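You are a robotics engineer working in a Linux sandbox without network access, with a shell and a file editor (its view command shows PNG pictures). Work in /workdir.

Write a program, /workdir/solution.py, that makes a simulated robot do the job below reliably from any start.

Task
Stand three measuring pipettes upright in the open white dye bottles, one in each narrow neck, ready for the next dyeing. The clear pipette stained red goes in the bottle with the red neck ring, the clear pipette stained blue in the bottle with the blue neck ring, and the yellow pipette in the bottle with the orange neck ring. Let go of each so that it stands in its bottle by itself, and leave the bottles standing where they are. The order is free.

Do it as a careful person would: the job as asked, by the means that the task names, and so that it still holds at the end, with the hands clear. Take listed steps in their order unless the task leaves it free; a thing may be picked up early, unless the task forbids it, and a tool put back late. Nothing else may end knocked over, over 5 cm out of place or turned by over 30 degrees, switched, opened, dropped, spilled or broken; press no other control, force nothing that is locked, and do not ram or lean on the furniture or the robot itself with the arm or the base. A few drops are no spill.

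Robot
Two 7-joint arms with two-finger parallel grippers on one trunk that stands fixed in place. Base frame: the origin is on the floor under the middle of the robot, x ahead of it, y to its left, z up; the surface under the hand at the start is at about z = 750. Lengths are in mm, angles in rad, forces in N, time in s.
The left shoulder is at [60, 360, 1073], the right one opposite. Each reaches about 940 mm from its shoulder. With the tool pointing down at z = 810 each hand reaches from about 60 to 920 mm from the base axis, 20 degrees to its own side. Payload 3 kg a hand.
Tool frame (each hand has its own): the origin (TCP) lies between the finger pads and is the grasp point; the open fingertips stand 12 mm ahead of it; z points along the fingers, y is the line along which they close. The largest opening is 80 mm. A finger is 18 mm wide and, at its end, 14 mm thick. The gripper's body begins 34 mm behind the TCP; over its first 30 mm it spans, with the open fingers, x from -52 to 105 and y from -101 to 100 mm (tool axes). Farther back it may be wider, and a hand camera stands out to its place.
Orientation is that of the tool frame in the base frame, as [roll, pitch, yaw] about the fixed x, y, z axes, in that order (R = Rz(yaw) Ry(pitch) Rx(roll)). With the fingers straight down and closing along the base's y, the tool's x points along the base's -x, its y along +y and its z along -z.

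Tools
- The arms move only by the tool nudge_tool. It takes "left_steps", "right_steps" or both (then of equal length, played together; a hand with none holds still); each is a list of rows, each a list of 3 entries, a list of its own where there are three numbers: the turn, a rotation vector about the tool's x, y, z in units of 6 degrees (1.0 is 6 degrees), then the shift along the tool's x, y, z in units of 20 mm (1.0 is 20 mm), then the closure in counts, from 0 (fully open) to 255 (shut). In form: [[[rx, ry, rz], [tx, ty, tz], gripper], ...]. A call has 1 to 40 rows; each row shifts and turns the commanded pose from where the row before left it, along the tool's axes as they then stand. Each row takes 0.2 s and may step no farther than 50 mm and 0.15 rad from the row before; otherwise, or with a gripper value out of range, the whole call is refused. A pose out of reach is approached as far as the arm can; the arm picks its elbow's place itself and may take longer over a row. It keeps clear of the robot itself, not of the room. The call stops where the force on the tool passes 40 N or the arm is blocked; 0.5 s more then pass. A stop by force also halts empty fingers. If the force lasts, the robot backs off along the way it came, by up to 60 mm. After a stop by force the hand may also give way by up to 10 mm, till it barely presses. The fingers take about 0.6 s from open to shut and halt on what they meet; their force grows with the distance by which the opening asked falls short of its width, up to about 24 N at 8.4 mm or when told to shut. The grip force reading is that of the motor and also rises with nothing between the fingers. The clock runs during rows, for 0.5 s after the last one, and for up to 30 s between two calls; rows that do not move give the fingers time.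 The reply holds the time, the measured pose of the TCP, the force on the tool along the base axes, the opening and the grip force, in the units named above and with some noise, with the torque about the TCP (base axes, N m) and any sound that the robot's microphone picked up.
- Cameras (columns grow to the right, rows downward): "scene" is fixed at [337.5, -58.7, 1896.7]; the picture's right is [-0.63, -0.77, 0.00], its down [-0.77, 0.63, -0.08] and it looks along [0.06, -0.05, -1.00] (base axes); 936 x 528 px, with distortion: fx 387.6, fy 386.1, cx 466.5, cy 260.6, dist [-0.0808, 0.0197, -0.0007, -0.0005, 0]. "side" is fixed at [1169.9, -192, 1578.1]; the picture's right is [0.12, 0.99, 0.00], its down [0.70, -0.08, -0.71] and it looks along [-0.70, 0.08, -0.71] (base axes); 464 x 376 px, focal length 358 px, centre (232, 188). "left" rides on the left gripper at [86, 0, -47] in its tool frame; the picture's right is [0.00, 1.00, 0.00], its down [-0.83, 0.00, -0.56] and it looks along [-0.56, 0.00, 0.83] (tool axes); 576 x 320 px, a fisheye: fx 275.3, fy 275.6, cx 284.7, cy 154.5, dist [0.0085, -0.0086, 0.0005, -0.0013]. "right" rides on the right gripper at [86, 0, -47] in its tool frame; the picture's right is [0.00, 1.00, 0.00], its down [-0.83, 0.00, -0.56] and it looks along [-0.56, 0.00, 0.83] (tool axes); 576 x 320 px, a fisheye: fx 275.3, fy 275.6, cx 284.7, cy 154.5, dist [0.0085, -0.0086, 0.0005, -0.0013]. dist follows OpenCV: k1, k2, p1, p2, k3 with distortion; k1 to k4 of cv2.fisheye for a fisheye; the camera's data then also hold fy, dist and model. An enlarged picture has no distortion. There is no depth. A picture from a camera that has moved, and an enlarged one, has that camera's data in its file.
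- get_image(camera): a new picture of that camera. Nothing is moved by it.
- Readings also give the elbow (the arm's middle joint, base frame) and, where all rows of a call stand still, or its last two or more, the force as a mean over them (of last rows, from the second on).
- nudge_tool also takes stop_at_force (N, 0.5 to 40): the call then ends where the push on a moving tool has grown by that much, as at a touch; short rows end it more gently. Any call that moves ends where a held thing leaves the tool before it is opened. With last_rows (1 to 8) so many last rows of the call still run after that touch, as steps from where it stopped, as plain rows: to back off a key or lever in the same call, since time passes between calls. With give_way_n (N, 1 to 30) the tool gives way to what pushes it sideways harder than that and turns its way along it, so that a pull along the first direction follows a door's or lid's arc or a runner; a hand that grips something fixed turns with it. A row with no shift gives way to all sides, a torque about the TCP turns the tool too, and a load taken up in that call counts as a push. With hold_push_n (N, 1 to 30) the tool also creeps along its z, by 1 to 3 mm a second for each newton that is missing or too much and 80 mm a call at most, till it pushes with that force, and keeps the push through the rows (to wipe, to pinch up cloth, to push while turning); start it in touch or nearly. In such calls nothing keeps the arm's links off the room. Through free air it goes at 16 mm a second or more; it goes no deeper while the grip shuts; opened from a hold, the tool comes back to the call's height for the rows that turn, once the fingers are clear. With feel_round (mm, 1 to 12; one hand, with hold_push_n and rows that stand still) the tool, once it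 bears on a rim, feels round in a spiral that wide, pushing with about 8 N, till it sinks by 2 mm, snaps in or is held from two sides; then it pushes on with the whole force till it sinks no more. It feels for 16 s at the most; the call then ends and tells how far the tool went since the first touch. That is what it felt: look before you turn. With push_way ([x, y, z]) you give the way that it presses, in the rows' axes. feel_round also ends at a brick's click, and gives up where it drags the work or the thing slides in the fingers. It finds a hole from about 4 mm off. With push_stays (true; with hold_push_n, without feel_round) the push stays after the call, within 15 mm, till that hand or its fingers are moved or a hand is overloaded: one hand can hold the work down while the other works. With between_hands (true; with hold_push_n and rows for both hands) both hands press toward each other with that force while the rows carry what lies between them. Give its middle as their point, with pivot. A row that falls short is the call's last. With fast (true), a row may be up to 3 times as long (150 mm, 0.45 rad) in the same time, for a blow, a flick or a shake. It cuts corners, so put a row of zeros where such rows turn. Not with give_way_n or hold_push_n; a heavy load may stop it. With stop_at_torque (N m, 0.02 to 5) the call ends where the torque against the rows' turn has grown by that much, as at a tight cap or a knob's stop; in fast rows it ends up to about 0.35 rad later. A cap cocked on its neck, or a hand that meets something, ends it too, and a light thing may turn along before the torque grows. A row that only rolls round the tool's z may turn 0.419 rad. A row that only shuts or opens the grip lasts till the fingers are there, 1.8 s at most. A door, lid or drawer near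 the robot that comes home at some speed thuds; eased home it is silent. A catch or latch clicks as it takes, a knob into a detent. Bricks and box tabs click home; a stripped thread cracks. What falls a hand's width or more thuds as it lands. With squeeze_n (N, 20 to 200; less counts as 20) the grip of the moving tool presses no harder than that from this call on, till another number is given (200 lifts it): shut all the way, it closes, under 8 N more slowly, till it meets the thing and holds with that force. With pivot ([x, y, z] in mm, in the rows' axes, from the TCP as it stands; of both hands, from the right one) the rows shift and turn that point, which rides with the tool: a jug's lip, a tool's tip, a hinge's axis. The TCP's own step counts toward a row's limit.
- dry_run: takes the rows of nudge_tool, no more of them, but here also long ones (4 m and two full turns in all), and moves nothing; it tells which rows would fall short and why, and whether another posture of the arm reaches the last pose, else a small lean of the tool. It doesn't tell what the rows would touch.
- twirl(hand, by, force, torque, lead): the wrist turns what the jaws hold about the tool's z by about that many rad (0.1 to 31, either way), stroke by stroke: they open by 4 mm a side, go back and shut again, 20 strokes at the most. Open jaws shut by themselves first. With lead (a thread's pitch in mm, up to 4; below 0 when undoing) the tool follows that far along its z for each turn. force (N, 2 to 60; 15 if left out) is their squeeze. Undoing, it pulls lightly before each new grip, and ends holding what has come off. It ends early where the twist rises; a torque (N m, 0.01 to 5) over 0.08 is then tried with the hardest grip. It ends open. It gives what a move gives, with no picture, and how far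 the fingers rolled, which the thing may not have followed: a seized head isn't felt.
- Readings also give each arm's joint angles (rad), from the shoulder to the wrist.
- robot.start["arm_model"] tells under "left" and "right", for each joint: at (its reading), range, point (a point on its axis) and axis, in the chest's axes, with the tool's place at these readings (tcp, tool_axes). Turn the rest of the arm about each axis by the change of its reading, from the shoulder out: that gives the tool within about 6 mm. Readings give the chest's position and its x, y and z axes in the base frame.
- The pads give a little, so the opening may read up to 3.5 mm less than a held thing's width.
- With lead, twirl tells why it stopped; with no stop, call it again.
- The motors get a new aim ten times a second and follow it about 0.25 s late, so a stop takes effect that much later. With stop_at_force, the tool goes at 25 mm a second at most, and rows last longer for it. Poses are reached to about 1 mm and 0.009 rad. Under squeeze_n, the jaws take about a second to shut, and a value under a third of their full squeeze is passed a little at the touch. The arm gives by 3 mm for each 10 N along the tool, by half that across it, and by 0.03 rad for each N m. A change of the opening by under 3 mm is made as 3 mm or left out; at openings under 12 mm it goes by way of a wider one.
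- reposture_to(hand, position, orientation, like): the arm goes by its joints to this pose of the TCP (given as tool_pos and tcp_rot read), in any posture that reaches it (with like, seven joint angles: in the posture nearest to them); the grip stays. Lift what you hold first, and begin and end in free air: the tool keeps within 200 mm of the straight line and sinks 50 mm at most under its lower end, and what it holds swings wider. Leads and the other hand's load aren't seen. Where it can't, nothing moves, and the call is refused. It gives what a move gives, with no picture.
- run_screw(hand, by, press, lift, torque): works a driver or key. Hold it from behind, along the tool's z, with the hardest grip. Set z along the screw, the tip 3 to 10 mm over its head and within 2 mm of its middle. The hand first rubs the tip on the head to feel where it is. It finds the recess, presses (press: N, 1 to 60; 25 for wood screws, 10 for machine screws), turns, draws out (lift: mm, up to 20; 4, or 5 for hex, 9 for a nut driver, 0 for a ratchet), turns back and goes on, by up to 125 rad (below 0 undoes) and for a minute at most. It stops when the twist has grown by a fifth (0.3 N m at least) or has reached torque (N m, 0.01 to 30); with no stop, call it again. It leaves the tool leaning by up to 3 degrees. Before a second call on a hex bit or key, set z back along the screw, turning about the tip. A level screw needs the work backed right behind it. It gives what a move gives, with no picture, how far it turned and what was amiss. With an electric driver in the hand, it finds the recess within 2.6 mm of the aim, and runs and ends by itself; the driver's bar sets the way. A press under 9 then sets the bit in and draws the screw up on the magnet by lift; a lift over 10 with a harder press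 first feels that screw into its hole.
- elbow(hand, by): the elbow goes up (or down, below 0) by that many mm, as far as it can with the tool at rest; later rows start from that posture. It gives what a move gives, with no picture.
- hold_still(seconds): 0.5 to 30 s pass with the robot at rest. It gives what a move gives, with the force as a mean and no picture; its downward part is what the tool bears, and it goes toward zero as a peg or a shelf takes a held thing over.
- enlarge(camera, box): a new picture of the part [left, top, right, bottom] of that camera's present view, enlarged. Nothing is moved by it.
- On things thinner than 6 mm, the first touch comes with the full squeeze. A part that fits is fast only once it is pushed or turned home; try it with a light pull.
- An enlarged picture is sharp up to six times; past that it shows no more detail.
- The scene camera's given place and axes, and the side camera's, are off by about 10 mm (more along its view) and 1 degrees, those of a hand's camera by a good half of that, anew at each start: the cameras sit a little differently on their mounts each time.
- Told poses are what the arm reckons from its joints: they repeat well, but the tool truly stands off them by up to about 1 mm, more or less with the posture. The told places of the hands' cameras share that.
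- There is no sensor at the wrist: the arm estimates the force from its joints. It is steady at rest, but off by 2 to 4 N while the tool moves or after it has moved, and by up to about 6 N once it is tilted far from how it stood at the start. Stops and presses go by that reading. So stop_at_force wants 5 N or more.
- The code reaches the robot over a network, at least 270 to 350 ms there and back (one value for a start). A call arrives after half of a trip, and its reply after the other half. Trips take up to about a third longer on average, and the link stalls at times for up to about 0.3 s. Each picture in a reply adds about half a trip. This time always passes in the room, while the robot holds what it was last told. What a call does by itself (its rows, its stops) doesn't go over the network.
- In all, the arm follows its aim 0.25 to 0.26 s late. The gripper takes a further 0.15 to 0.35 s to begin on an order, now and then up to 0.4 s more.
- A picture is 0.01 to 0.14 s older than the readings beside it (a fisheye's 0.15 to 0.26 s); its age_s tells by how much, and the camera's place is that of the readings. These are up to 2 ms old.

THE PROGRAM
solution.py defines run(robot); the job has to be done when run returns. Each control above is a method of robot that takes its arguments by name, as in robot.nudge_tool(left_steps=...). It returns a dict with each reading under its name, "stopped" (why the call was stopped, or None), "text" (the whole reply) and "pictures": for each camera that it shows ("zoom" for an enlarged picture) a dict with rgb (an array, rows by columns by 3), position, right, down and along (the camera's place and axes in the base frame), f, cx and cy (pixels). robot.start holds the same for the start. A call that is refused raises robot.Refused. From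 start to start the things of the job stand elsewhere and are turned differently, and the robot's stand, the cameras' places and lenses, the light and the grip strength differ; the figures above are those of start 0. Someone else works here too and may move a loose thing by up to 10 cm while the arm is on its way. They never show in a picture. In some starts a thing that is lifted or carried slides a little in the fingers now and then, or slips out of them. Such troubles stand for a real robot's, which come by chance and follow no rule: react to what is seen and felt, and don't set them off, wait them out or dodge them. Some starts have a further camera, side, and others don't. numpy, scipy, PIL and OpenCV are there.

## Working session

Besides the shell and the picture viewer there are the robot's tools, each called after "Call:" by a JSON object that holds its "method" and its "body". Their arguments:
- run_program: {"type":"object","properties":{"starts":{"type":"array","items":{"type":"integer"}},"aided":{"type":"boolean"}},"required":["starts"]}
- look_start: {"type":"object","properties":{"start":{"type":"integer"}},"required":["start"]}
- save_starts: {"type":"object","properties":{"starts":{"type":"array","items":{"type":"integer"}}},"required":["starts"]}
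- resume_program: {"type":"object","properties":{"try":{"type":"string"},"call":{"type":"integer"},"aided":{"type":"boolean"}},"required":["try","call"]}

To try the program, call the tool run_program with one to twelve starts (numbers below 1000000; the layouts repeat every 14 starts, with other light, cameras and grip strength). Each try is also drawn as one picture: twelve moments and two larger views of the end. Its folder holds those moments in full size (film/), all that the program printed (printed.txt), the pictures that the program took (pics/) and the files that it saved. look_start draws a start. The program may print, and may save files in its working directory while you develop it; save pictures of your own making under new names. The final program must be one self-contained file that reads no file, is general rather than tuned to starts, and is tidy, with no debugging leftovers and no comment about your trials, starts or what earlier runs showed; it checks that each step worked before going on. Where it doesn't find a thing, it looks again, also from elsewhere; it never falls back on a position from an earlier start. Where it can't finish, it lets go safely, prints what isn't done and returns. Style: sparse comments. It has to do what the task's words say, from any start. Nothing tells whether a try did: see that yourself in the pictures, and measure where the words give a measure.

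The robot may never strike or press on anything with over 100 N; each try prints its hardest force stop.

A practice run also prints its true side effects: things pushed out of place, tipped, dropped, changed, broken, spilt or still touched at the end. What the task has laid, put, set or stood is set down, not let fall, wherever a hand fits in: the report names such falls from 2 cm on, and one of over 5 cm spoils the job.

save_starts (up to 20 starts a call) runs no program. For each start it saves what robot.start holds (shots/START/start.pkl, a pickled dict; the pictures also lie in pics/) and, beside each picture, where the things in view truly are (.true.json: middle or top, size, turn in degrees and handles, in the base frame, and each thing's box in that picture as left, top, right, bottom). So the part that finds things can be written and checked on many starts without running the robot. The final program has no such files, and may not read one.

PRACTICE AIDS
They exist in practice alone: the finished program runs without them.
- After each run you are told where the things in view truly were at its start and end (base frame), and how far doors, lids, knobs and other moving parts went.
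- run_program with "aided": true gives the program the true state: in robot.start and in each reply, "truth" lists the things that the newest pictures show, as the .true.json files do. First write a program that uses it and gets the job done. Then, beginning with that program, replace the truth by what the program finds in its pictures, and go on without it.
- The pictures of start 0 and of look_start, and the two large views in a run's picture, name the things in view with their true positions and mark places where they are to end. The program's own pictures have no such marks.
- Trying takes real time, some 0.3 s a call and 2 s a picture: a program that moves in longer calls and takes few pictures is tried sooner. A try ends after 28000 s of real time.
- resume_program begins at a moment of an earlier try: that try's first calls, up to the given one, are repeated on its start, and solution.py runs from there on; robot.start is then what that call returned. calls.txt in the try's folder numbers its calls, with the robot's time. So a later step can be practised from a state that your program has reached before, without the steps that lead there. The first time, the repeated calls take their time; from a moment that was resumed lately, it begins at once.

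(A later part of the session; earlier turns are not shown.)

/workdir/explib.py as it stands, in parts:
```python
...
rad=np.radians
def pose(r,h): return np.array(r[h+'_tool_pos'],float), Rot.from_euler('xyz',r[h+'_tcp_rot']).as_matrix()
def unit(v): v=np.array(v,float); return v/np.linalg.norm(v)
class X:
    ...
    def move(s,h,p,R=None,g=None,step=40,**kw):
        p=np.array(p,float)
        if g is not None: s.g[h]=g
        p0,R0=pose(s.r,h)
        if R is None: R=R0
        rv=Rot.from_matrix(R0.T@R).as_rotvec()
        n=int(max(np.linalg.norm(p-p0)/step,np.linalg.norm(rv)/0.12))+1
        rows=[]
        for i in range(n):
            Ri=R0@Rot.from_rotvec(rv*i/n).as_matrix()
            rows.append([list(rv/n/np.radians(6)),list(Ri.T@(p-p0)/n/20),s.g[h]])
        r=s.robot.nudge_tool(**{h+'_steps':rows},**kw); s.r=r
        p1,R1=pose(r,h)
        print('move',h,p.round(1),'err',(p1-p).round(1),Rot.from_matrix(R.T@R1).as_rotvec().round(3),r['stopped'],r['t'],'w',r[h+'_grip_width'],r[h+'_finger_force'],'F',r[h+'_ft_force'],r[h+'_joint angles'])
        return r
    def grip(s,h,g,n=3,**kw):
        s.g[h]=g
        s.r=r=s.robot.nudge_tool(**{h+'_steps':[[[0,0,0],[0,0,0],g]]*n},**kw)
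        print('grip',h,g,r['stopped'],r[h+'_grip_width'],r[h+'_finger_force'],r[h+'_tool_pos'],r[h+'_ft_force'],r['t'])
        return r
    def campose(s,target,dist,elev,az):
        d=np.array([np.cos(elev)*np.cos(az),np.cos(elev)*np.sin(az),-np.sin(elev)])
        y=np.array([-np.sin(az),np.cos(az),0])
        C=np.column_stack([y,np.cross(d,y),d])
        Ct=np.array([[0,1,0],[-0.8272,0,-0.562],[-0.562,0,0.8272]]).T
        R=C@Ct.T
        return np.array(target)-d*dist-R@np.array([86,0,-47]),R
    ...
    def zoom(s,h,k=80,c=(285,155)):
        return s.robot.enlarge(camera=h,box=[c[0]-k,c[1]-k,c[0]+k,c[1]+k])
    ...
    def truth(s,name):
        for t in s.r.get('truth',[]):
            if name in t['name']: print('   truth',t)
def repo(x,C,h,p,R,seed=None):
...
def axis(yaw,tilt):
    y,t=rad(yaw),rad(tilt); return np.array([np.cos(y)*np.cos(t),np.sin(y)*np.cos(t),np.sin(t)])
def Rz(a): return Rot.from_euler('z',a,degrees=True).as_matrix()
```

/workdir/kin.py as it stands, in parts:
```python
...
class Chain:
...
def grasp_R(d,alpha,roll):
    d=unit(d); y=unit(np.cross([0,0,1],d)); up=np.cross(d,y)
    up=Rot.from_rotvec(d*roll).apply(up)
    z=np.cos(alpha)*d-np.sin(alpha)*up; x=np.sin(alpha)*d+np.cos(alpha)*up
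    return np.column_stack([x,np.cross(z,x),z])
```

View /workdir/v/a.png

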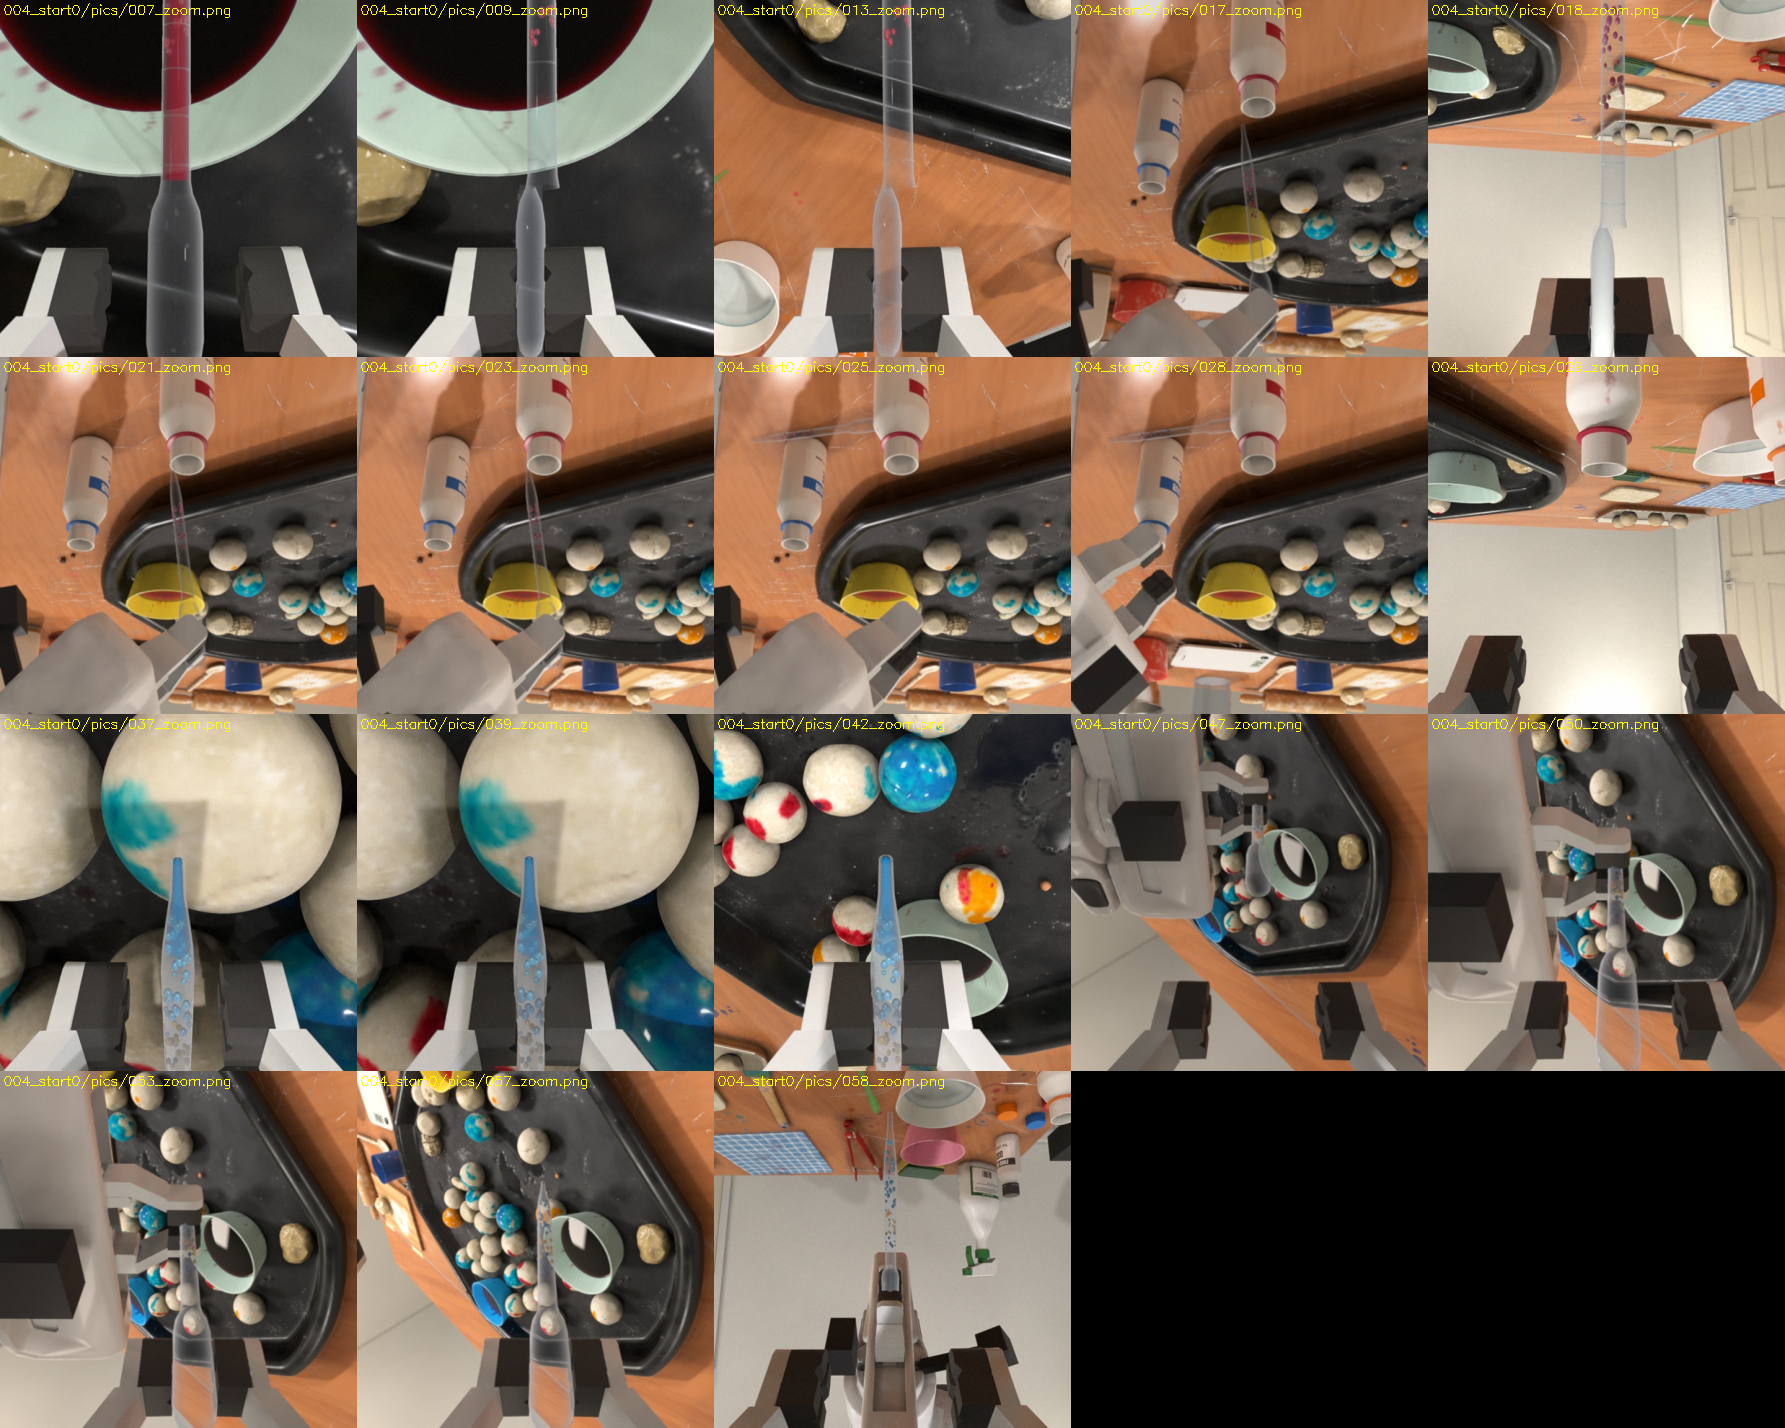

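```bash
cd /workdir; sed -i '/^def unit/d' explib.py; cat kin.py explib.py > solution.py; cat >> solution.py <<'E'
def run(robot):
    x=X(robot); C={h:Chain(robot.start,h) for h in('left','right')}
    D=np.diag([-1.,1,-1])
    k=round(robot.start['left_tool_pos'][0])
    if k==631:
        ax=axis(154,24); g=np.array([707,-148,801])+ax*56
        R=grasp_R(-ax,rad(45),0)
        repo(x,C,'right',g-R[:,2]*100,R); x.grip('right',150)
        x.move('right',g-R[:,2]*3,R,stop_at_force=6)
        x.grip('right',255,8,squeeze_n=20); x.zoom('right',150,(285,150)); x.truth('red-st')
        x.move('right',g+ax*60+[0,0,20],R,step=10); x.move('right',g+ax*60+[0,0,200],R); x.zoom('right',150,(285,150))
    else:
        ax=axis(93,0); g=np.array([822,-335,800])+ax*56
        R=grasp_R(-ax,rad(60),rad(5))
        repo(x,C,'right',g-R[:,2]*100,R); x.grip('right',170)
        x.move('right',g-R[:,2]*3,R,stop_at_force=6); x.zoom('right',150,(285,150))
        x.grip('right',255,8,squeeze_n=20); x.zoom('right',150,(285,150)); x.truth('blue-stain')
        x.move('right',g+[-100,0,150],R);  x.zoom('right',150,(285,150)); x.truth('blue-stain')
E
```

```text
(no output)
```

Call:
{"method": "run_program", "body": {"starts": [0,14], "aided": true}}

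```text
start 0: the program ran to its end; ended at 19 s after 8 calls; force stops 0; side effects: pipette is still touched; pipette bulb is still touched; picture: runs/005_start0/film.png
truly, at the start (base frame, mm): red-stained pipette middle [707.0, -148.0, 801.0], turned 154.0 degrees; dye bottle middle [390.0, -50.0, 808.0], turned 90.0 degrees; blue-stained pipette middle [822.0, -335.0, 800.0], turned 93.0 degrees; dye bottle middle [340.0, -200.0, 808.0], turned 90.0 degrees; yellow pipette middle [316.0, 149.0, 755.0], turned 173.0 degrees; dye bottle middle [370.0, 70.0, 808.0], turned 90.0 degrees; orange-dotted dough ball middle [555.0, -330.0, 774.0], turned 90.0 degrees; blue-patched dough ball middle [622.0, -401.0, 775.0], turned 90.0 degrees; orange-flecked dough ball middle [575.0, -418.0, 774.0], turned 90.0 degrees; split dough ball middle [621.0, -269.0, 774.0], turned 90.0 degrees; plastic bowl middle [510.0, -460.0, 780.0], turned 90.0 degrees; blue-striped dough ball middle [726.0, -440.0, 775.0], turned 90.0 degrees; dented dough ball middle [580.0, -529.0, 776.0], turned 90.0 degrees; green pipette middle [587.0, 168.0, 755.0], turned 101.0 degrees; speckled dough ball middle [770.0, -386.0, 775.0], turned 90.0 degrees; plastic bowl middle [485.0, 150.0, 777.0], turned 90.0 degrees
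truly, at the end (base frame, mm): red-stained pipette middle [661.0, -128.0, 1025.0], turned 154.0 degrees; dye bottle middle [390.0, -50.0, 808.0], turned 90.0 degrees; blue-stained pipette middle [822.0, -335.0, 800.0], turned 93.0 degrees; dye bottle middle [340.0, -200.0, 808.0], turned 90.0 degrees; yellow pipette middle [316.0, 149.0, 755.0], turned 173.0 degrees; dye bottle middle [370.0, 70.0, 808.0], turned 90.0 degrees; red-stained pipette bulb middle [615.0, -104.0, 1041.0], slid to 6.0 (shut 0.0, open 6.0); wet dough lump middle [696.0, -69.0, 763.0]; plastic bowl middle [740.0, -154.0, 780.0], turned 90.0 degrees; orange and pink dough ball middle [721.0, -230.0, 775.0], turned 90.0 degrees; split dough ball middle [621.0, -269.0, 774.0], turned 90.0 degrees; dried chickpea middle [662.0, -235.0, 757.0], turned 90.0 degrees; red-striped dough ball middle [815.0, -172.0, 774.0], turned 90.0 degrees; orange-streaked dough ball middle [838.0, -108.0, 775.0], turned 90.0 degrees; orange-dotted dough ball middle [555.0, -330.0, 774.0], turned 90.0 degrees; blue-stained pipette bulb middle [815.0, -282.0, 800.0], slid to -0.0 (shut 0.0, open 6.0)
truly, parts that move: red-stained pipette bulb slides from 0 (shut) to 6 (open) mm: 6 at the start, 6 to 6 on the way, 6 at the end; blue-stained pipette bulb slides from 0 (shut) to 6 (open) mm: -0 at the start, -0 to -0 on the way, -0 at the end
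repo right [ 629. -110.  917.] ikerr 0.0 err [0.3 0.5 0.4] [-0.     0.002 -0.004] dq [-0.01  0.    0.01 -0.   -0.01  0.    0.  ] [ 0.37  0.35  0.08  2.09 -0.61  0.56 -1.75] None 3.2
grip right 150 None 32.8 0.1 [629.1, -109.6, 917.3] [0.6, 3.2, -0.7] 5.2
move right [ 660.1 -125.1  826.6] err [-0.2 -0.5  0. ] [-0.001  0.    -0.002] None 9.9 w 32.8 0.1 F [-0.1, 2.7, -0.7] [0.358, 0.583, 0.019, 1.972, -0.723, 0.429, -1.676]
grip right 255 None 6.7 23.8 [659.8, -125.5, 826.4] [0.6, 3.1, -1.0] 13.5
   truth {'name': 'red-stained pipette', 'centre': [709.0, -151.0, 804.0], 'size': [148.0, 10.0, 13.0], 'yaw': 154.0, 'tilt': 18, 'foot_top_z': [775.0, 832.0]}
   truth {'name': 'red-striped dough ball', 'centre': [815.0, -172.0, 774.0], 'size': [46.0, 47.0, 41.0], 'yaw': 90.0, 'tilt': 0, 'foot_top_z': [753.0, 794.0]}
move right [ 611.8 -101.5  868.2] err [0.2 0.5 0. ] [-0.001  0.    -0.002] None 16.2 w 6.7 24.4 F [0.0, 2.4, -0.3] [0.401, 0.422, 0.054, 2.11, -0.716, 0.482, -1.621]
move right [ 611.8 -101.5 1048.2] err [-0.5 -0.8  0.2] [-0.002  0.     0.   ] None 18.1 w 6.7 23.7 F [0.6, 1.2, -1.8] [0.333, 0.112, 0.168, 2.056, -0.443, 0.806, -1.908]

start 14: the program ran to its end; ended at 17 s after 8 calls; force stops 0; side effects: pipette is still touched; pipette bulb is still touched; picture: runs/005_start14/film.png
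truly, at the start (base frame, mm): red-stained pipette middle [707.0, -149.0, 801.0], turned 154.0 degrees; dye bottle middle [390.0, -50.0, 808.0], turned 90.0 degrees; blue-stained pipette middle [822.0, -336.0, 800.0], turned 93.0 degrees; dye bottle middle [340.0, -200.0, 808.0], turned 90.0 degrees; yellow pipette middle [316.0, 148.0, 755.0], turned 173.0 degrees; dye bottle middle [370.0, 70.0, 808.0], turned 90.0 degrees; plastic bowl middle [485.0, 150.0, 777.0], turned 90.0 degrees; orange-dotted dough ball middle [555.0, -330.0, 774.0], turned 90.0 degrees; green pipette middle [587.0, 168.0, 755.0], turned 101.0 degrees; split dough ball middle [621.0, -269.0, 774.0], turned 90.0 degrees; orange-flecked dough ball middle [575.0, -418.0, 774.0], turned 90.0 degrees; plastic bowl middle [510.0, -460.0, 780.0], turned 90.0 degrees; blue-patched dough ball middle [622.0, -401.0, 775.0], turned 90.0 degrees; plastic bowl middle [475.0, 305.0, 777.0], turned 90.0 degrees; dye brush middle [732.0, 195.0, 756.0], turned -95.0 degrees; scrap of dried leaf middle [358.0, -368.0, 752.0], turned 90.0 degrees
truly, at the end (base frame, mm): red-stained pipette middle [707.0, -149.0, 801.0], turned 154.0 degrees; dye bottle middle [390.0, -50.0, 808.0], turned 90.0 degrees; blue-stained pipette middle [721.0, -337.0, 943.0], turned 93.0 degrees; dye bottle middle [340.0, -200.0, 808.0], turned 90.0 degrees; yellow pipette middle [316.0, 148.0, 755.0], turned 173.0 degrees; dye bottle middle [370.0, 70.0, 808.0], turned 90.0 degrees; blue-stained pipette bulb middle [720.0, -283.0, 945.0], slid to 6.0 (shut 0.0, open 6.0); orange and pink dough ball middle [721.0, -231.0, 775.0], turned 90.0 degrees; all-blue dough ball middle [774.0, -333.0, 775.0], turned 90.0 degrees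; split dough ball middle [621.0, -269.0, 774.0], turned 90.0 degrees; dried chickpea middle [662.0, -235.0, 757.0], turned 90.0 degrees; purple-spotted dough ball middle [825.0, -321.0, 775.0], turned 90.0 degrees; speckled dough ball middle [769.0, -386.0, 775.0], turned 90.0 degrees; black play tray middle [773.0, -370.0, 773.0], turned 90.0 degrees; plastic bowl middle [740.0, -154.0, 780.0], turned 90.0 degrees; red-striped dough ball middle [815.0, -172.0, 774.0], turned 90.0 degrees
truly, parts that move: blue-stained pipette bulb slides from 0 (shut) to 6 (open) mm: -0 at the start, -0 to 6 on the way, 6 at the end
repo right [ 809. -230.  886.] ikerr 0.0 err [0.3 0.2 0.2] [ 0.001 -0.001  0.002] dq [ 0.01  0.   -0.01 -0.    0.01 -0.   -0.  ] [ 0.24  0.94  0.07  1.14 -0.63  1.2  -1.04] None 3.0
grip right 170 None 26.8 0.2 [809.2, -229.4, 886.2] [-0.9, 1.2, 1.5] 5.3
move right [ 818.8 -277.6  802.6] err [-0.4 -0.6  0.5] [-0.001 -0.001  0.   ] None 10.0 w 26.8 0.1 F [-0.2, 1.3, 1.6] [0.195, 1.068, 0.024, 1.121, -0.644, 1.058, -1.037]
grip right 255 None 6.7 18.0 [818.3, -277.9, 803.1] [-0.3, 1.2, 1.4] 13.6
   truth {'name': 'blue-stained pipette', 'centre': [820.0, -336.0, 801.0], 'size': [148.0, 10.0, 13.0], 'yaw': 92.0, 'tilt': 5, 'foot_top_z': [792.0, 811.0]}
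   truth {'name': 'blue-stained pipette bulb', 'centre': [819.0, -282.0, 799.0], 'handles': [[816.0, -282.0, 799.0]], 'moves': 'slides', 'axis': [1.0, 0.05, 0.08], 'now': 6.0, 'shut_open': [0.0, 6.0]}
move right [ 719.1 -279.1  950. ] err [-0.1 -0.3 -0.3] [-0.     0.003 -0.   ] None 16.0 w 6.7 18.2 F [-1.0, 0.1, -0.7] [0.199, 0.504, 0.051, 1.71, -0.653, 1.056, -0.99]
   truth {'name': 'blue-stained pipette', 'centre': [721.0, -337.0, 944.0], 'size': [148.0, 10.0, 13.0], 'yaw': 93.0, 'tilt': 5, 'foot_top_z': [935.0, 952.0]}
   truth {'name': 'blue-stained pipette bulb', 'centre': [720.0, -283.0, 945.0], 'handles': [[716.0, -284.0, 945.0]], 'moves': 'slides', 'axis': [1.0, 0.05, 0.09], 'now': 6.0, 'shut_open': [0.0, 6.0]}
```

```bash
cd /workdir; cat kin.py explib.py > solution.py; cat >> solution.py <<'E'
def get(x,name):
    for t in x.r['truth']:
        if t['name']==name: return np.array(t['centre']),axis(t['yaw'],t['tilt'])
def insert(x,C,h,o,name,B,az):
    x.r=x.zoom(o,90)
    for it in range(2):
        c,a=get(x,name); p,R=pose(x.r,h)
        dR=Rot.align_vectors([[0,0,1]],[a])[0].as_matrix()
        x.move(h,B+[0,0,74+15]+dR@(p-c),dR@R); x.r=x.zoom(o,90); x.truth(name)
    p,R=pose(x.r,h)
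    x.move(h,p-[0,0,50],R,stop_at_force=6); x.r=x.zoom(o,90); x.truth(name)
    x.move(h,p-[0,0,133],R,stop_at_force=5,step=4); x.r=x.zoom(o,90); x.truth(name)
    x.grip(h,100,4); x.r=x.zoom(o,90); x.truth(name)
    p,R=pose(x.r,h)
    x.move(h,p-R[:,2]*100,R); x.r=x.zoom(o,90); x.truth(name); x.zoom(h,130)
def run(robot):
    x=X(robot); C={h:Chain(robot.start,h) for h in('left','right')}
    D=np.diag([-1.,1,-1])
    k=round(robot.start['left_tool_pos'][0])
    repo(x,C,'left',[450,380,1150],D)
    if k==631:
        ax=axis(154,24); g=np.array([707,-148,801])+ax*60
        R=grasp_R(-ax,rad(30),0)
        repo(x,C,'right',g-R[:,2]*100,R); x.grip('right',150)
        x.move('right',g,R,stop_at_force=6)
        x.grip('right',255,8,squeeze_n=20); x.zoom('right',150,(285,150)); x.truth('red-stain')
        x.move('right',g+ax*60+[0,0,20],R,step=10); x.move('right',g+ax*60+[0,0,200],R); x.zoom('right',150,(285,150))
        R2=grasp_R([1,0,0],rad(30),0); R2=Rot.from_euler('y',90,degrees=True).as_matrix()@R2; R2=Rz(180)@R2
        B=np.array([390,-50,866.])
        repo(x,C,'right',B+[0,0,160],R2)
        repo(x,C,'left',*x.campose(B+[0,0,60],330,rad(30),rad(-90)))
        insert(x,C,'right','left','red-stained pipette',B,0)
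    else:
        ax=axis(93,0); g=np.array([822,-335,800])-ax*28
        R=grasp_R(-ax,rad(90),rad(10))
        repo(x,C,'right',g-R[:,2]*100,R); x.grip('right',180)
        x.move('right',g-R[:,2]*5,R,stop_at_force=6)
        x.grip('right',255,8,squeeze_n=20)
        x.move('right',g+[-60,0,150],R)
        H=np.array([550,-50,980.]); ax=unit([0,1,1]); R=grasp_R(-ax,rad(90),0)
        repo(x,C,'right',H-R[:,2]*5,R)
        zr=-ax; yr=R[:,2]; RL=np.column_stack([np.cross(yr,zr),yr,zr])
        if RL[0,0]>0: RL=RL@Rz(180)
        G=H+ax*(28+60)
        repo(x,C,'left',G-zr*80,RL); x.grip('left',140)
        x.move('left',G,RL,stop_at_force=6)
        x.grip('left',255,8,squeeze_n=20); x.truth('blue-stain')
        x.grip('right',140,4)
        x.move('right',H-R[:,2]*120,R);x.zoom('right',130,(285,170))
        B=np.array([340,-200,866.])
        repo(x,C,'right',[550,-400,1150],D)
        repo(x,C,'left',B+[0,0,165],Rz(-45)@D)
        repo(x,C,'right',*x.campose(B+[0,0,60],330,rad(30),rad(135)))
        insert(x,C,'left','right','blue-stained pipette',B,0)
E
```

```text
(no output)
```

Call:
{"method": "run_program", "body": {"starts": [0,14], "aided": true}}

```text
start 0: the program crashed; ended at 29 s after 12 calls; force stops 0; side effects: pipette is still touched; pipette bulb is still touched; picture: runs/006_start0/film.png
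truly, at the start (base frame, mm): red-stained pipette middle [707.0, -148.0, 801.0], turned 154.0 degrees; dye bottle middle [390.0, -50.0, 808.0], turned 90.0 degrees; blue-stained pipette middle [822.0, -335.0, 800.0], turned 93.0 degrees; dye bottle middle [340.0, -200.0, 808.0], turned 90.0 degrees; yellow pipette middle [316.0, 149.0, 755.0], turned 173.0 degrees; dye bottle middle [370.0, 70.0, 808.0], turned 90.0 degrees; orange-dotted dough ball middle [555.0, -330.0, 774.0], turned 90.0 degrees; blue-patched dough ball middle [622.0, -401.0, 775.0], turned 90.0 degrees; orange-flecked dough ball middle [575.0, -418.0, 774.0], turned 90.0 degrees; split dough ball middle [621.0, -269.0, 774.0], turned 90.0 degrees; plastic bowl middle [510.0, -460.0, 780.0], turned 90.0 degrees; blue-striped dough ball middle [726.0, -440.0, 775.0], turned 90.0 degrees; dented dough ball middle [580.0, -529.0, 776.0], turned 90.0 degrees; green pipette middle [587.0, 168.0, 755.0], turned 101.0 degrees; speckled dough ball middle [770.0, -386.0, 775.0], turned 90.0 degrees; plastic bowl middle [485.0, 150.0, 777.0], turned 90.0 degrees
truly, at the end (base frame, mm): red-stained pipette middle [388.0, -48.0, 964.0], turned 17.0 degrees; dye bottle middle [390.0, -50.0, 808.0], turned 90.0 degrees; blue-stained pipette middle [822.0, -335.0, 800.0], turned 93.0 degrees; dye bottle middle [340.0, -200.0, 808.0], turned 90.0 degrees; yellow pipette middle [316.0, 149.0, 755.0], turned 173.0 degrees; dye bottle middle [370.0, 70.0, 808.0], turned 90.0 degrees; red-stained pipette bulb middle [389.0, -50.0, 1018.0], slid to 6.0 (shut 0.0, open 6.0); plastic bowl middle [485.0, 150.0, 777.0], turned 90.0 degrees; lid middle [360.0, 240.0, 758.0], turned 90.0 degrees; lid middle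 [300.0, 210.0, 758.0], turned 90.0 degrees; spray bottle trigger middle [372.0, 482.0, 975.0], turned to -0.0 degrees (shut 0.0, open 20.0); lid middle [300.0, 270.0, 758.0], turned 90.0 degrees; dye bottle middle [320.0, 350.0, 808.0], turned 84.0 degrees; plastic bowl middle [475.0, 305.0, 777.0], turned 90.0 degrees; green pipette middle [587.0, 168.0, 755.0], turned 101.0 degrees; wet dough lump middle [696.0, -69.0, 763.0]
truly, parts that move: spray bottle trigger turns from 0 (shut) to 20 (open) degrees: -0 at the start, -0 to -0 on the way, -0 at the end; red-stained pipette bulb slides from 0 (shut) to 6 (open) mm: 6 at the start, 6 to 6 on the way, 6 at the end
repo left [ 450  380 1150] ikerr 0.0 err [-0.3  0.2 -0.5] [-0.002 -0.     0.   ] dq [-0.  0.  0. -0.  0. -0. -0.] [ 0.02 -0.53 -0.06  2.39 -0.03  1.28 -0.02] None 2.1
repo right [605. -98. 906.] ikerr 0.0 err [ 0.1  0.9 -0.3] [-0.005  0.006 -0.001] dq [-0.01  0.    0.01 -0.01 -0.01  0.01  0.  ] [ 0.45  0.33  0.05  2.16 -1.15  0.57 -1.21] None 4.7
grip right 150 None 32.8 0.0 [605.1, -97.8, 906.0] [1.4, 0.8, 2.1] 6.5
move right [ 657.7 -124.   825.4] err [-0.3 -0.4  0.1] [-0.001 -0.003 -0.001] None 11.3 w 32.8 0.0 F [0.7, 2.4, 1.6] [0.408, 0.583, -0.009, 1.977, -1.293, 0.471, -1.129]
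grip right 255 None 6.7 20.7 [657.2, -124.3, 825.6] [0.7, 2.5, 1.6] 14.9
   truth {'name': 'red-stained pipette', 'centre': [707.0, -150.0, 801.0], 'size': [148.0, 10.0, 13.0], 'yaw': 154.0, 'tilt': 23, 'foot_top_z': [766.0, 837.0]}
move right [608.5 -99.9 869.8] err [-0.3  0.  -0.2] [ 0.001 -0.003 -0.003] None 17.8 w 6.7 21.0 F [-0.1, 0.8, -1.7] [0.449, 0.415, 0.04, 2.124, -1.234, 0.541, -1.133]
move right [ 608.5  -99.9 1049.8] err [-0.5 -0.6  0.2] [ 0.004 -0.005  0.   ] None 19.6 w 6.7 21.6 F [-0.5, 2.5, 0.0] [0.393, 0.075, 0.138, 2.14, -0.833, 0.728, -1.578]
repo right [ 390.  -50. 1026.] ikerr 0.0 err [0.  0.2 0.1] [-0.001  0.001 -0.007] dq [-0.03 -0.    0.03  0.    0.02 -0.01 -0.02] [ 0.67 -0.35  0.14  2.67 -0.67  0.54  1.34] None 25.1
repo left [ 390.  138. 1086.] ikerr 0.0 err [ 0.  -0.2  0.1] [ 0.002 -0.004  0.002] dq [ 0.02  0.   -0.02  0.   -0.01 -0.    0.01] [ 0.53 -0.58 -0.07  2.67  0.47  0.9  -1.37] None 28.0
Traceback (most recent call last):
  File "solution.py", line 125, in run
    insert(x,C,'right','left','red-stained pipette',B,0)
    ~~~~~~^^^^^^^^^^^^^^^^^^^^^^^^^^^^^^^^^^^^^^^^^^^^^^
  File "solution.py", line 100, in insert
    c,a=get(x,name); p,R=pose(x.r,h)
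                         ~~~~^^^^^^^
  File "solution.py", line 38, in pose
    def pose(r,h): return np.array(r[h+'_tool_pos'],float), Rot.from_euler('xyz',r[h+'_tcp_rot']).as_matrix()
                                   ~^^^^^^^^^^^^^^^
KeyError: 'right_tool_pos'

start 14: the program crashed; ended at 47 s after 18 calls; force stops 0; side effects: pipette is still touched; pipette bulb is still touched; picture: runs/006_start14/film.png
truly, at the start (base frame, mm): red-stained pipette middle [707.0, -149.0, 801.0], turned 154.0 degrees; dye bottle middle [390.0, -50.0, 808.0], turned 90.0 degrees; blue-stained pipette middle [822.0, -336.0, 800.0], turned 93.0 degrees; dye bottle middle [340.0, -200.0, 808.0], turned 90.0 degrees; yellow pipette middle [316.0, 148.0, 755.0], turned 173.0 degrees; dye bottle middle [370.0, 70.0, 808.0], turned 90.0 degrees; plastic bowl middle [485.0, 150.0, 777.0], turned 90.0 degrees; orange-dotted dough ball middle [555.0, -330.0, 774.0], turned 90.0 degrees; green pipette middle [587.0, 168.0, 755.0], turned 101.0 degrees; split dough ball middle [621.0, -269.0, 774.0], turned 90.0 degrees; orange-flecked dough ball middle [575.0, -418.0, 774.0], turned 90.0 degrees; plastic bowl middle [510.0, -460.0, 780.0], turned 90.0 degrees; blue-patched dough ball middle [622.0, -401.0, 775.0], turned 90.0 degrees; plastic bowl middle [475.0, 305.0, 777.0], turned 90.0 degrees; dye brush middle [732.0, 195.0, 756.0], turned -95.0 degrees; scrap of dried leaf middle [358.0, -368.0, 752.0], turned 90.0 degrees
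truly, at the end (base frame, mm): red-stained pipette middle [707.0, -149.0, 801.0], turned 154.0 degrees; dye bottle middle [390.0, -50.0, 808.0], turned 90.0 degrees; blue-stained pipette middle [341.0, -201.0, 971.0], turned 151.0 degrees; dye bottle middle [340.0, -200.0, 808.0], turned 90.0 degrees; yellow pipette middle [316.0, 148.0, 755.0], turned 173.0 degrees; dye bottle middle [370.0, 70.0, 808.0], turned 90.0 degrees; blue-stained pipette bulb middle [338.0, -199.0, 1025.0], slid to 0.8 (shut 0.0, open 6.0); orange-dotted dough ball middle [555.0, -330.0, 774.0], turned 90.0 degrees; scrap of dried leaf middle [358.0, -368.0, 752.0], turned 90.0 degrees; plastic bowl middle [510.0, -460.0, 780.0], turned 90.0 degrees; orange-flecked dough ball middle [575.0, -418.0, 774.0], turned 90.0 degrees; split dough ball middle [621.0, -269.0, 774.0], turned 90.0 degrees; blue-patched dough ball middle [622.0, -401.0, 775.0], turned 90.0 degrees; dark dried chickpea middle [363.0, -452.0, 753.0], turned 90.0 degrees; dark dried chickpea middle [351.0, -471.0, 754.0], turned 90.0 degrees; red-stained pipette bulb middle [661.0, -131.0, 823.0], slid to -0.0 (shut 0.0, open 6.0)
truly, parts that move: spray bottle trigger turns from 0 (shut) to 20 (open) degrees: -0 at the start, -0 to -0 on the way, -0 at the end; blue-stained pipette bulb slides from 0 (shut) to 6 (open) mm: 0.7 at the start, 0.7 to 0.8 on the way, 0.8 at the end; green pipette bulb slides from 0 (shut) to 6 (open) mm: -0 at the start, -0 to -0 on the way, -0 at the end; red-stained pipette bulb slides from 0 (shut) to 6 (open) mm: -0 at the start, -0 to -0 on the way, -0 at the end
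 -0.3] [0.002 0.002 0.   ] None 16.6 w 6.5 23.8 F [0.1, -0.4, 0.2] [-0.058, 0.513, 0.058, 1.719, -0.028, 0.737, -1.613]
repo right [550. -54. 984.] ikerr 0.0 err [0.1 0.6 0.5] [0.001 0.001 0.002] dq [ 0.01 -0.   -0.   -0.   -0.   -0.    0.  ] [-0.01  0.15  0.45  2.24  1.1   0.73 -1.99] None 19.1
repo left [ 550.   69. 1099.] ikerr 0.0 err [-0.1 -0.6  0.3] [-0.005 -0.001 -0.001] dq [-0.05  0.    0.05 -0.   -0.   -0.    0.01] [ 0.45 -0.06 -0.08  2.19  0.96  0.93 -0.2 ] None 21.5
grip left 140 None 35.7 0.0 [550.0, 68.7, 1098.8] [1.5, -0.7, 0.7] 23.5
move left [ 550.    12.2 1042.2] err [-0.3  0.3  0.4] [ 0.003  0.    -0.003] None 27.5 w 35.7 0.0 F [1.6, -0.3, 0.3] [0.457, 0.082, 0.035, 2.166, 1.072, 0.791, -0.262]
grip left 255 None 13.1 16.9 [549.8, 12.6, 1042.6] [1.8, -0.4, 0.4] 30.7
   truth {'name': 'blue-stained pipette', 'centre': [551.0, -30.0, 1000.0], 'size': [148.0, 10.0, 13.0], 'yaw': 90.0, 'tilt': 45, 'foot_top_z': [943.0, 1057.0]}
grip right 140 None 36.5 0.2 [549.6, -53.0, 983.6] [1.8, 0.2, 0.8] 33.0
move right [ 550.  -134.9 1064.9] err [ 0.5 -0.2 -0.4] [-0.     0.001  0.   ] None 35.2 w 36.5 0.0 F [1.6, -0.2, 0.3] [-0.106, -0.07, 0.34, 2.269, 0.99, 0.998, -1.929]
repo right [ 550 -400 1150] ikerr 0.0 err [ 0.3  0.8 -0.1] [ 0.002 -0.002 -0.002] dq [-0.01  0.    0.01 -0.    0.   -0.   -0.  ] [-0.46 -0.23  0.34  2.11  0.08  1.25 -0.15] None 39.1
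repo left [ 340. -200. 1031.] ikerr 0.0 err [-0.1  0.2 -0.4] [-0.002 -0.002  0.003] dq [-0.04 -0.    0.04  0.   -0.01 -0.    0.01] [ 1.06  0.27  0.05  1.82 -0.02  1.05  0.33] None 41.6
repo right [ 473. -333. 1086.] ikerr 0.0 err [-0.1 -0.   0.1] [ 0.002 -0.004  0.001] dq [ 0.05  0.   -0.04  0.   -0.   -0.    0.01] [-0.35 -0.22  0.26  2.24  0.33  1.48 -2.55] None 46.6
Traceback (most recent call last):
  File "solution.py", line 147, in run
    insert(x,C,'left','right','blue-stained pipette',B,0)
    ~~~~~~^^^^^^^^^^^^^^^^^^^^^^^^^^^^^^^^^^^^^^^^^^^^^^^
  File "solution.py", line 100, in insert
    c,a=get(x,name); p,R=pose(x.r,h)
                         ~~~~^^^^^^^
  File "solution.py", line 38, in pose
    def pose(r,h): return np.array(r[h+'_tool_pos'],float), Rot.from_euler('xyz',r[h+'_tcp_rot']).as_matrix()
                                   ~^^^^^^^^^^^^^^^
KeyError: 'left_tool_pos'
```

```bash
cd /workdir; sed -i 's/x\.r=x\.zoom(o,90)/x.r={**x.r,**x.zoom(o,90)}/g' solution.py; sed -i "s/if name in t\['name'\]: print('   truth',t)/if name==t['name']: print('   truth',t['centre'],t['yaw'],t['tilt'],t['foot_top_z'])/; s/,r\['stopped'\],r\['t'\],'w'/,str(r['stopped'])[:60],r['t'],'w'/" solution.py explib.py
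```

```text
(no output)
```

Call:
{"method": "run_program", "body": {"starts": [0,14], "aided": true}}

```text
start 0: the program ran to its end; ended at 46 s after 25 calls; force stops 0; side effects: none; picture: runs/007_start0/film.png
truly, at the start (base frame, mm): red-stained pipette middle [707.0, -148.0, 801.0], turned 154.0 degrees; dye bottle middle [390.0, -50.0, 808.0], turned 90.0 degrees; blue-stained pipette middle [822.0, -335.0, 800.0], turned 93.0 degrees; dye bottle middle [340.0, -200.0, 808.0], turned 90.0 degrees; yellow pipette middle [316.0, 149.0, 755.0], turned 173.0 degrees; dye bottle middle [370.0, 70.0, 808.0], turned 90.0 degrees; orange-dotted dough ball middle [555.0, -330.0, 774.0], turned 90.0 degrees; blue-patched dough ball middle [622.0, -401.0, 775.0], turned 90.0 degrees; orange-flecked dough ball middle [575.0, -418.0, 774.0], turned 90.0 degrees; split dough ball middle [621.0, -269.0, 774.0], turned 90.0 degrees; plastic bowl middle [510.0, -460.0, 780.0], turned 90.0 degrees; blue-striped dough ball middle [726.0, -440.0, 775.0], turned 90.0 degrees; dented dough ball middle [580.0, -529.0, 776.0], turned 90.0 degrees; green pipette middle [587.0, 168.0, 755.0], turned 101.0 degrees; speckled dough ball middle [770.0, -386.0, 775.0], turned 90.0 degrees; plastic bowl middle [485.0, 150.0, 777.0], turned 90.0 degrees
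truly, at the end (base frame, mm): red-stained pipette middle [390.0, -54.0, 828.0], turned -104.0 degrees; dye bottle middle [390.0, -50.0, 808.0], turned 90.0 degrees; blue-stained pipette middle [822.0, -335.0, 800.0], turned 93.0 degrees; dye bottle middle [340.0, -200.0, 808.0], turned 90.0 degrees; yellow pipette middle [316.0, 149.0, 755.0], turned 173.0 degrees; dye bottle middle [370.0, 70.0, 808.0], turned 90.0 degrees; red-stained pipette bulb middle [390.0, -51.0, 882.0], slid to -0.0 (shut 0.0, open 6.0); yellow pipette bulb middle [262.0, 151.0, 757.0], slid to -0.0 (shut 0.0, open 6.0); plastic bowl middle [485.0, 150.0, 777.0], turned 90.0 degrees; lid middle [300.0, 210.0, 758.0], turned 90.0 degrees; lid middle [360.0, 240.0, 758.0], turned 90.0 degrees; spray bottle trigger middle [372.0, 482.0, 975.0], turned to -0.0 degrees (shut 0.0, open 20.0); lid middle [300.0, 270.0, 758.0], turned 90.0 degrees; dye bottle middle [320.0, 350.0, 808.0], turned 84.0 degrees; plastic bowl middle [475.0, 305.0, 777.0], turned 90.0 degrees; green pipette middle [587.0, 168.0, 755.0], turned 101.0 degrees
truly, parts that move: spray bottle trigger turns from 0 (shut) to 20 (open) degrees: -0 at the start, -0 to -0 on the way, -0 at the end; red-stained pipette bulb slides from 0 (shut) to 6 (open) mm: 6 at the start, -0 to 6 on the way, -0 at the end; yellow pipette bulb slides from 0 (shut) to 6 (open) mm: -0 at the start, -0 to -0 on the way, -0 at the end
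-0.53 -0.06  2.39 -0.03  1.28 -0.02] None 2.2
repo right [605. -98. 906.] ikerr 0.0 err [0.5 0.3 0.4] [-0.001  0.002 -0.001] dq [-0.01  0.    0.02 -0.   -0.    0.01 -0.  ] [ 0.45  0.33  0.05  2.16 -1.15  0.57 -1.21] None 4.9
grip right 150 None 32.8 0.0 [604.6, -98.1, 906.5] [0.1, 1.7, 0.1] 6.7
move right [ 657.7 -124.   825.4] err [ 0.3 -0.3  0.2] [-0.001  0.001  0.002] None 11.6 w 32.8 0.0 F [-0.3, 2.9, 0.4] [0.407, 0.585, -0.005, 1.976, -1.299, 0.476, -1.122]
grip right 255 None 6.7 21.2 [658.1, -124.1, 825.5] [-0.4, 3.0, 0.5] 15.2
move right [608.5 -99.9 869.8] err [ 0.1  0.1 -0.6] [-0.001  0.001  0.002] None 18.0 w 6.7 21.4 F [-0.3, 1.4, -1.9] [0.447, 0.415, 0.044, 2.122, -1.239, 0.545, -1.124]
move right [ 608.5  -99.9 1049.8] err [-0.4 -0.5  0.1] [ 0.003 -0.001 -0.001] None 19.8 w 6.7 21.2 F [1.6, 2.5, 1.1] [0.391, 0.077, 0.141, 2.138, -0.836, 0.733, -1.574]
repo right [ 390.  -50. 1026.] ikerr 0.0 err [-0.3  0.2 -0.1] [ 0.002  0.004 -0.006] dq [-0.03 -0.    0.03 -0.    0.02 -0.   -0.02] [ 0.67 -0.35  0.14  2.67 -0.67  0.54  1.34] None 25.4
repo left [ 390.  138. 1086.] ikerr 0.0 err [ 0.3  0.2 -0.4] [ 0.002  0.005 -0.   ] dq [ 0.01  0.   -0.01 -0.   -0.01 -0.    0.01] [ 0.47 -0.58 -0.01  2.67  0.51  0.91 -1.4 ] None 28.2
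move right [ 390.5  -51.9 1016. ] err [ 0.3 -0.4 -0. ] [-0.002  0.004  0.   ] None 29.7 w 6.7 21.0 F [0.9, 2.1, 0.4] [0.606, -0.337, 0.192, 2.69, -0.7, 0.494, 1.372]
   truth [390.0, -50.0, 955.0] -11.0 90 [881.0, 1029.0]
move right [ 390.8  -52.3 1016. ] err [0.1 0.1 0. ] [-0.  0.  0.] None 31.2 w 6.7 20.9 F [1.2, 1.8, 0.2] [0.606, -0.337, 0.192, 2.69, -0.7, 0.494, 1.372]
   truth [390.0, -50.0, 955.0] -10.0 90 [881.0, 1029.0]
move right [390.9 -52.2 966. ] err [0.1 0.3 0.3] [-0.    -0.001 -0.   ] None 34.5 w 6.7 21.3 F [1.0, 1.2, -0.9] [0.506, -0.213, 0.258, 2.695, -0.913, 0.393, 1.58]
   truth [390.0, -50.0, 905.0] -10.0 90 [831.0, 979.0]
move right [390.9 -52.2 883. ] err [ 1.1 -0.3  6.2] [0. 0. 0.] stopped in row 21 (right hand): the force on the tool change 39.9 w 6.7 21.3 F [1.2, 2.0, 0.8] [0.428, 0.031, 0.293, 2.621, -1.395, 0.356, 2.023]
   truth [391.0, -51.0, 828.0] 1.0 89 [754.0, 902.0]
grip right 100 None 48.2 0.0 [392.0, -52.5, 889.2] [1.0, 1.9, 0.0] 42.4
   truth [390.0, -54.0, 828.0] -104.0 90 [754.0, 902.0]
move right [340.8 -52.9 975.1] err [-0.1  1.  -0.6] [0. 0. 0.] None 45.0 w 48.2 0.0 F [0.9, 1.2, -1.8] [0.595, -0.347, 0.293, 2.794, -0.785, 0.443, 1.566]
   truth [390.0, -54.0, 828.0] -104.0 90 [754.0, 902.0]

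start 14: the program ran to its end; ended at 62 s after 31 calls; force stops 0; side effects: none; picture: runs/007_start14/film.png
truly, at the start (base frame, mm): red-stained pipette middle [707.0, -149.0, 801.0], turned 154.0 degrees; dye bottle middle [390.0, -50.0, 808.0], turned 90.0 degrees; blue-stained pipette middle [822.0, -336.0, 800.0], turned 93.0 degrees; dye bottle middle [340.0, -200.0, 808.0], turned 90.0 degrees; yellow pipette middle [316.0, 148.0, 755.0], turned 173.0 degrees; dye bottle middle [370.0, 70.0, 808.0], turned 90.0 degrees; plastic bowl middle [485.0, 150.0, 777.0], turned 90.0 degrees; orange-dotted dough ball middle [555.0, -330.0, 774.0], turned 90.0 degrees; green pipette middle [587.0, 168.0, 755.0], turned 101.0 degrees; split dough ball middle [621.0, -269.0, 774.0], turned 90.0 degrees; orange-flecked dough ball middle [575.0, -418.0, 774.0], turned 90.0 degrees; plastic bowl middle [510.0, -460.0, 780.0], turned 90.0 degrees; blue-patched dough ball middle [622.0, -401.0, 775.0], turned 90.0 degrees; plastic bowl middle [475.0, 305.0, 777.0], turned 90.0 degrees; dye brush middle [732.0, 195.0, 756.0], turned -95.0 degrees; scrap of dried leaf middle [358.0, -368.0, 752.0], turned 90.0 degrees
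truly, at the end (base frame, mm): red-stained pipette middle [707.0, -149.0, 801.0], turned 154.0 degrees; dye bottle middle [390.0, -50.0, 808.0], turned 90.0 degrees; blue-stained pipette middle [340.0, -200.0, 833.0], turned -40.0 degrees; dye bottle middle [340.0, -200.0, 808.0], turned 90.0 degrees; yellow pipette middle [316.0, 148.0, 755.0], turned 173.0 degrees; dye bottle middle [370.0, 70.0, 808.0], turned 90.0 degrees; blue-stained pipette bulb middle [345.0, -204.0, 886.0], slid to -0.0 (shut 0.0, open 6.0); scrap of dried leaf middle [358.0, -368.0, 752.0], turned 90.0 degrees; orange-dotted dough ball middle [555.0, -330.0, 774.0], turned 90.0 degrees; plastic bowl middle [510.0, -460.0, 780.0], turned 90.0 degrees; orange-flecked dough ball middle [575.0, -418.0, 774.0], turned 90.0 degrees; dark dried chickpea middle [363.0, -452.0, 753.0], turned 90.0 degrees; split dough ball middle [621.0, -269.0, 774.0], turned 90.0 degrees; blue-patched dough ball middle [622.0, -401.0, 775.0], turned 90.0 degrees; dark dried chickpea middle [351.0, -471.0, 754.0], turned 90.0 degrees; red-stained pipette bulb middle [661.0, -131.0, 823.0], slid to -0.0 (shut 0.0, open 6.0)
truly, parts that move: spray bottle trigger turns from 0 (shut) to 20 (open) degrees: -0 at the start, -0 to -0 on the way, -0 at the end; blue-stained pipette bulb slides from 0 (shut) to 6 (open) mm: 0.1 at the start, -0 to 0.2 on the way, -0 at the end; green pipette bulb slides from 0 (shut) to 6 (open) mm: -0 at the start, -0 to -0 on the way, -0 at the end; yellow pipette bulb slides from 0 (shut) to 6 (open) mm: -0 at the start, -0 to -0 on the way, -0 at the end; red-stained pipette bulb slides from 0 (shut) to 6 (open) mm: -0 at the start, -0 to -0 on the way, -0 at the end
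 err [ 0.2 -0.5 -0.3] [ 0.002  0.002 -0.005] dq [-0.05  0.    0.05 -0.    0.01  0.    0.  ] [ 0.45 -0.06 -0.08  2.19  0.96  0.93 -0.2 ] None 21.3
grip left 140 None 35.7 0.0 [550.2, 68.8, 1098.6] [1.7, -0.9, 0.5] 23.3
move left [ 550.    12.2 1042.2] err [0.3 0.5 0.6] [ 0.     0.002 -0.001] None 27.3 w 35.7 0.0 F [1.6, -0.1, 0.4] [0.457, 0.084, 0.035, 2.164, 1.063, 0.791, -0.255]
grip left 255 None 13.1 17.2 [550.3, 12.5, 1042.9] [2.0, 0.3, 0.1] 30.7
grip right 140 None 36.5 0.0 [549.8, -53.6, 983.6] [1.4, 0.2, -0.6] 33.0
move right [ 550.  -134.9 1064.9] err [ 0.3  0.4 -0.4] [0.002 0.    0.002] None 34.5 w 36.5 0.0 F [1.4, -0.4, 0.1] [-0.113, -0.072, 0.349, 2.271, 0.993, 0.997, -1.929]
repo right [ 550 -400 1150] ikerr 0.0 err [ 0.1 -0.5  0.2] [-0.002  0.004  0.004] dq [ 0.05  0.01 -0.05 -0.   -0.01  0.    0.01] [-0.46 -0.23  0.34  2.11  0.08  1.25 -0.15] None 38.4
repo left [ 340. -200. 1031.] ikerr 0.0 err [ 0.4  0.2 -0.2] [-0.001 -0.004 -0.002] dq [-0.   -0.    0.    0.   -0.   -0.01  0.  ] [ 1.06  0.27  0.05  1.82 -0.02  1.05  0.33] None 40.9
repo right [ 473. -333. 1086.] ikerr 0.0 err [-0.4  0.1  0.5] [ 0.002 -0.002  0.001] dq [ 0.04  0.   -0.04  0.   -0.   -0.    0.01] [-0.35 -0.22  0.26  2.24  0.33  1.48 -2.55] None 45.1
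move left [ 339.  -198.8 1015.9] err [0.2 0.1 0.3] [ 0. -0.  0.] None 46.6 w 13.1 16.5 F [2.0, -1.8, -0.2] [1.058, 0.278, 0.054, 1.847, -0.017, 1.014, 0.337]
   truth [340.0, -200.0, 955.0] 130.0 90 [881.0, 1029.0]
move left [ 339.2 -198.7 1016.2] err [0. 0. 0.] [ 0. -0.  0.] None 48.0 w 13.1 16.5 F [1.9, -1.9, -0.4] [1.058, 0.278, 0.054, 1.847, -0.017, 1.014, 0.337]
   truth [340.0, -200.0, 955.0] 129.0 90 [881.0, 1029.0]
move left [ 339.2 -198.7  966.2] err [-0.7  0.4  0.3] [0. 0. 0.] None 51.3 w 13.1 16.5 F [1.0, -1.0, 1.0] [1.052, 0.335, 0.059, 1.899, -0.024, 0.904, 0.342]
   truth [340.0, -200.0, 905.0] 129.0 90 [831.0, 979.0]
move left [ 339.2 -198.7  883.2] err [-0.5  0.2  5.8] [0. 0. 0.] stopped in row 21 (left hand): the force on the tool changed 56.8 w 13.1 16.0 F [1.3, -0.8, 0.2] [1.049, 0.457, 0.063, 1.936, -0.04, 0.747, 0.351]
   truth [340.0, -200.0, 828.0] -104.0 90 [754.0, 902.0]
grip left 100 None 49.0 0.1 [338.7, -198.6, 889.0] [1.3, -0.9, -0.3] 59.3
   truth [340.0, -200.0, 833.0] -40.0 89 [759.0, 906.0]
move left [ 338.6 -198.3  989. ] err [ 0.2 -0.4 -0.2] [0. 0. 0.] None 61.1 w 49.0 0.0 F [1.0, -1.6, -0.4] [1.033, 0.309, 0.08, 1.878, -0.03, 0.955, 0.346]
   truth [340.0, -200.0, 833.0] -40.0 89 [759.0, 906.0]
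```

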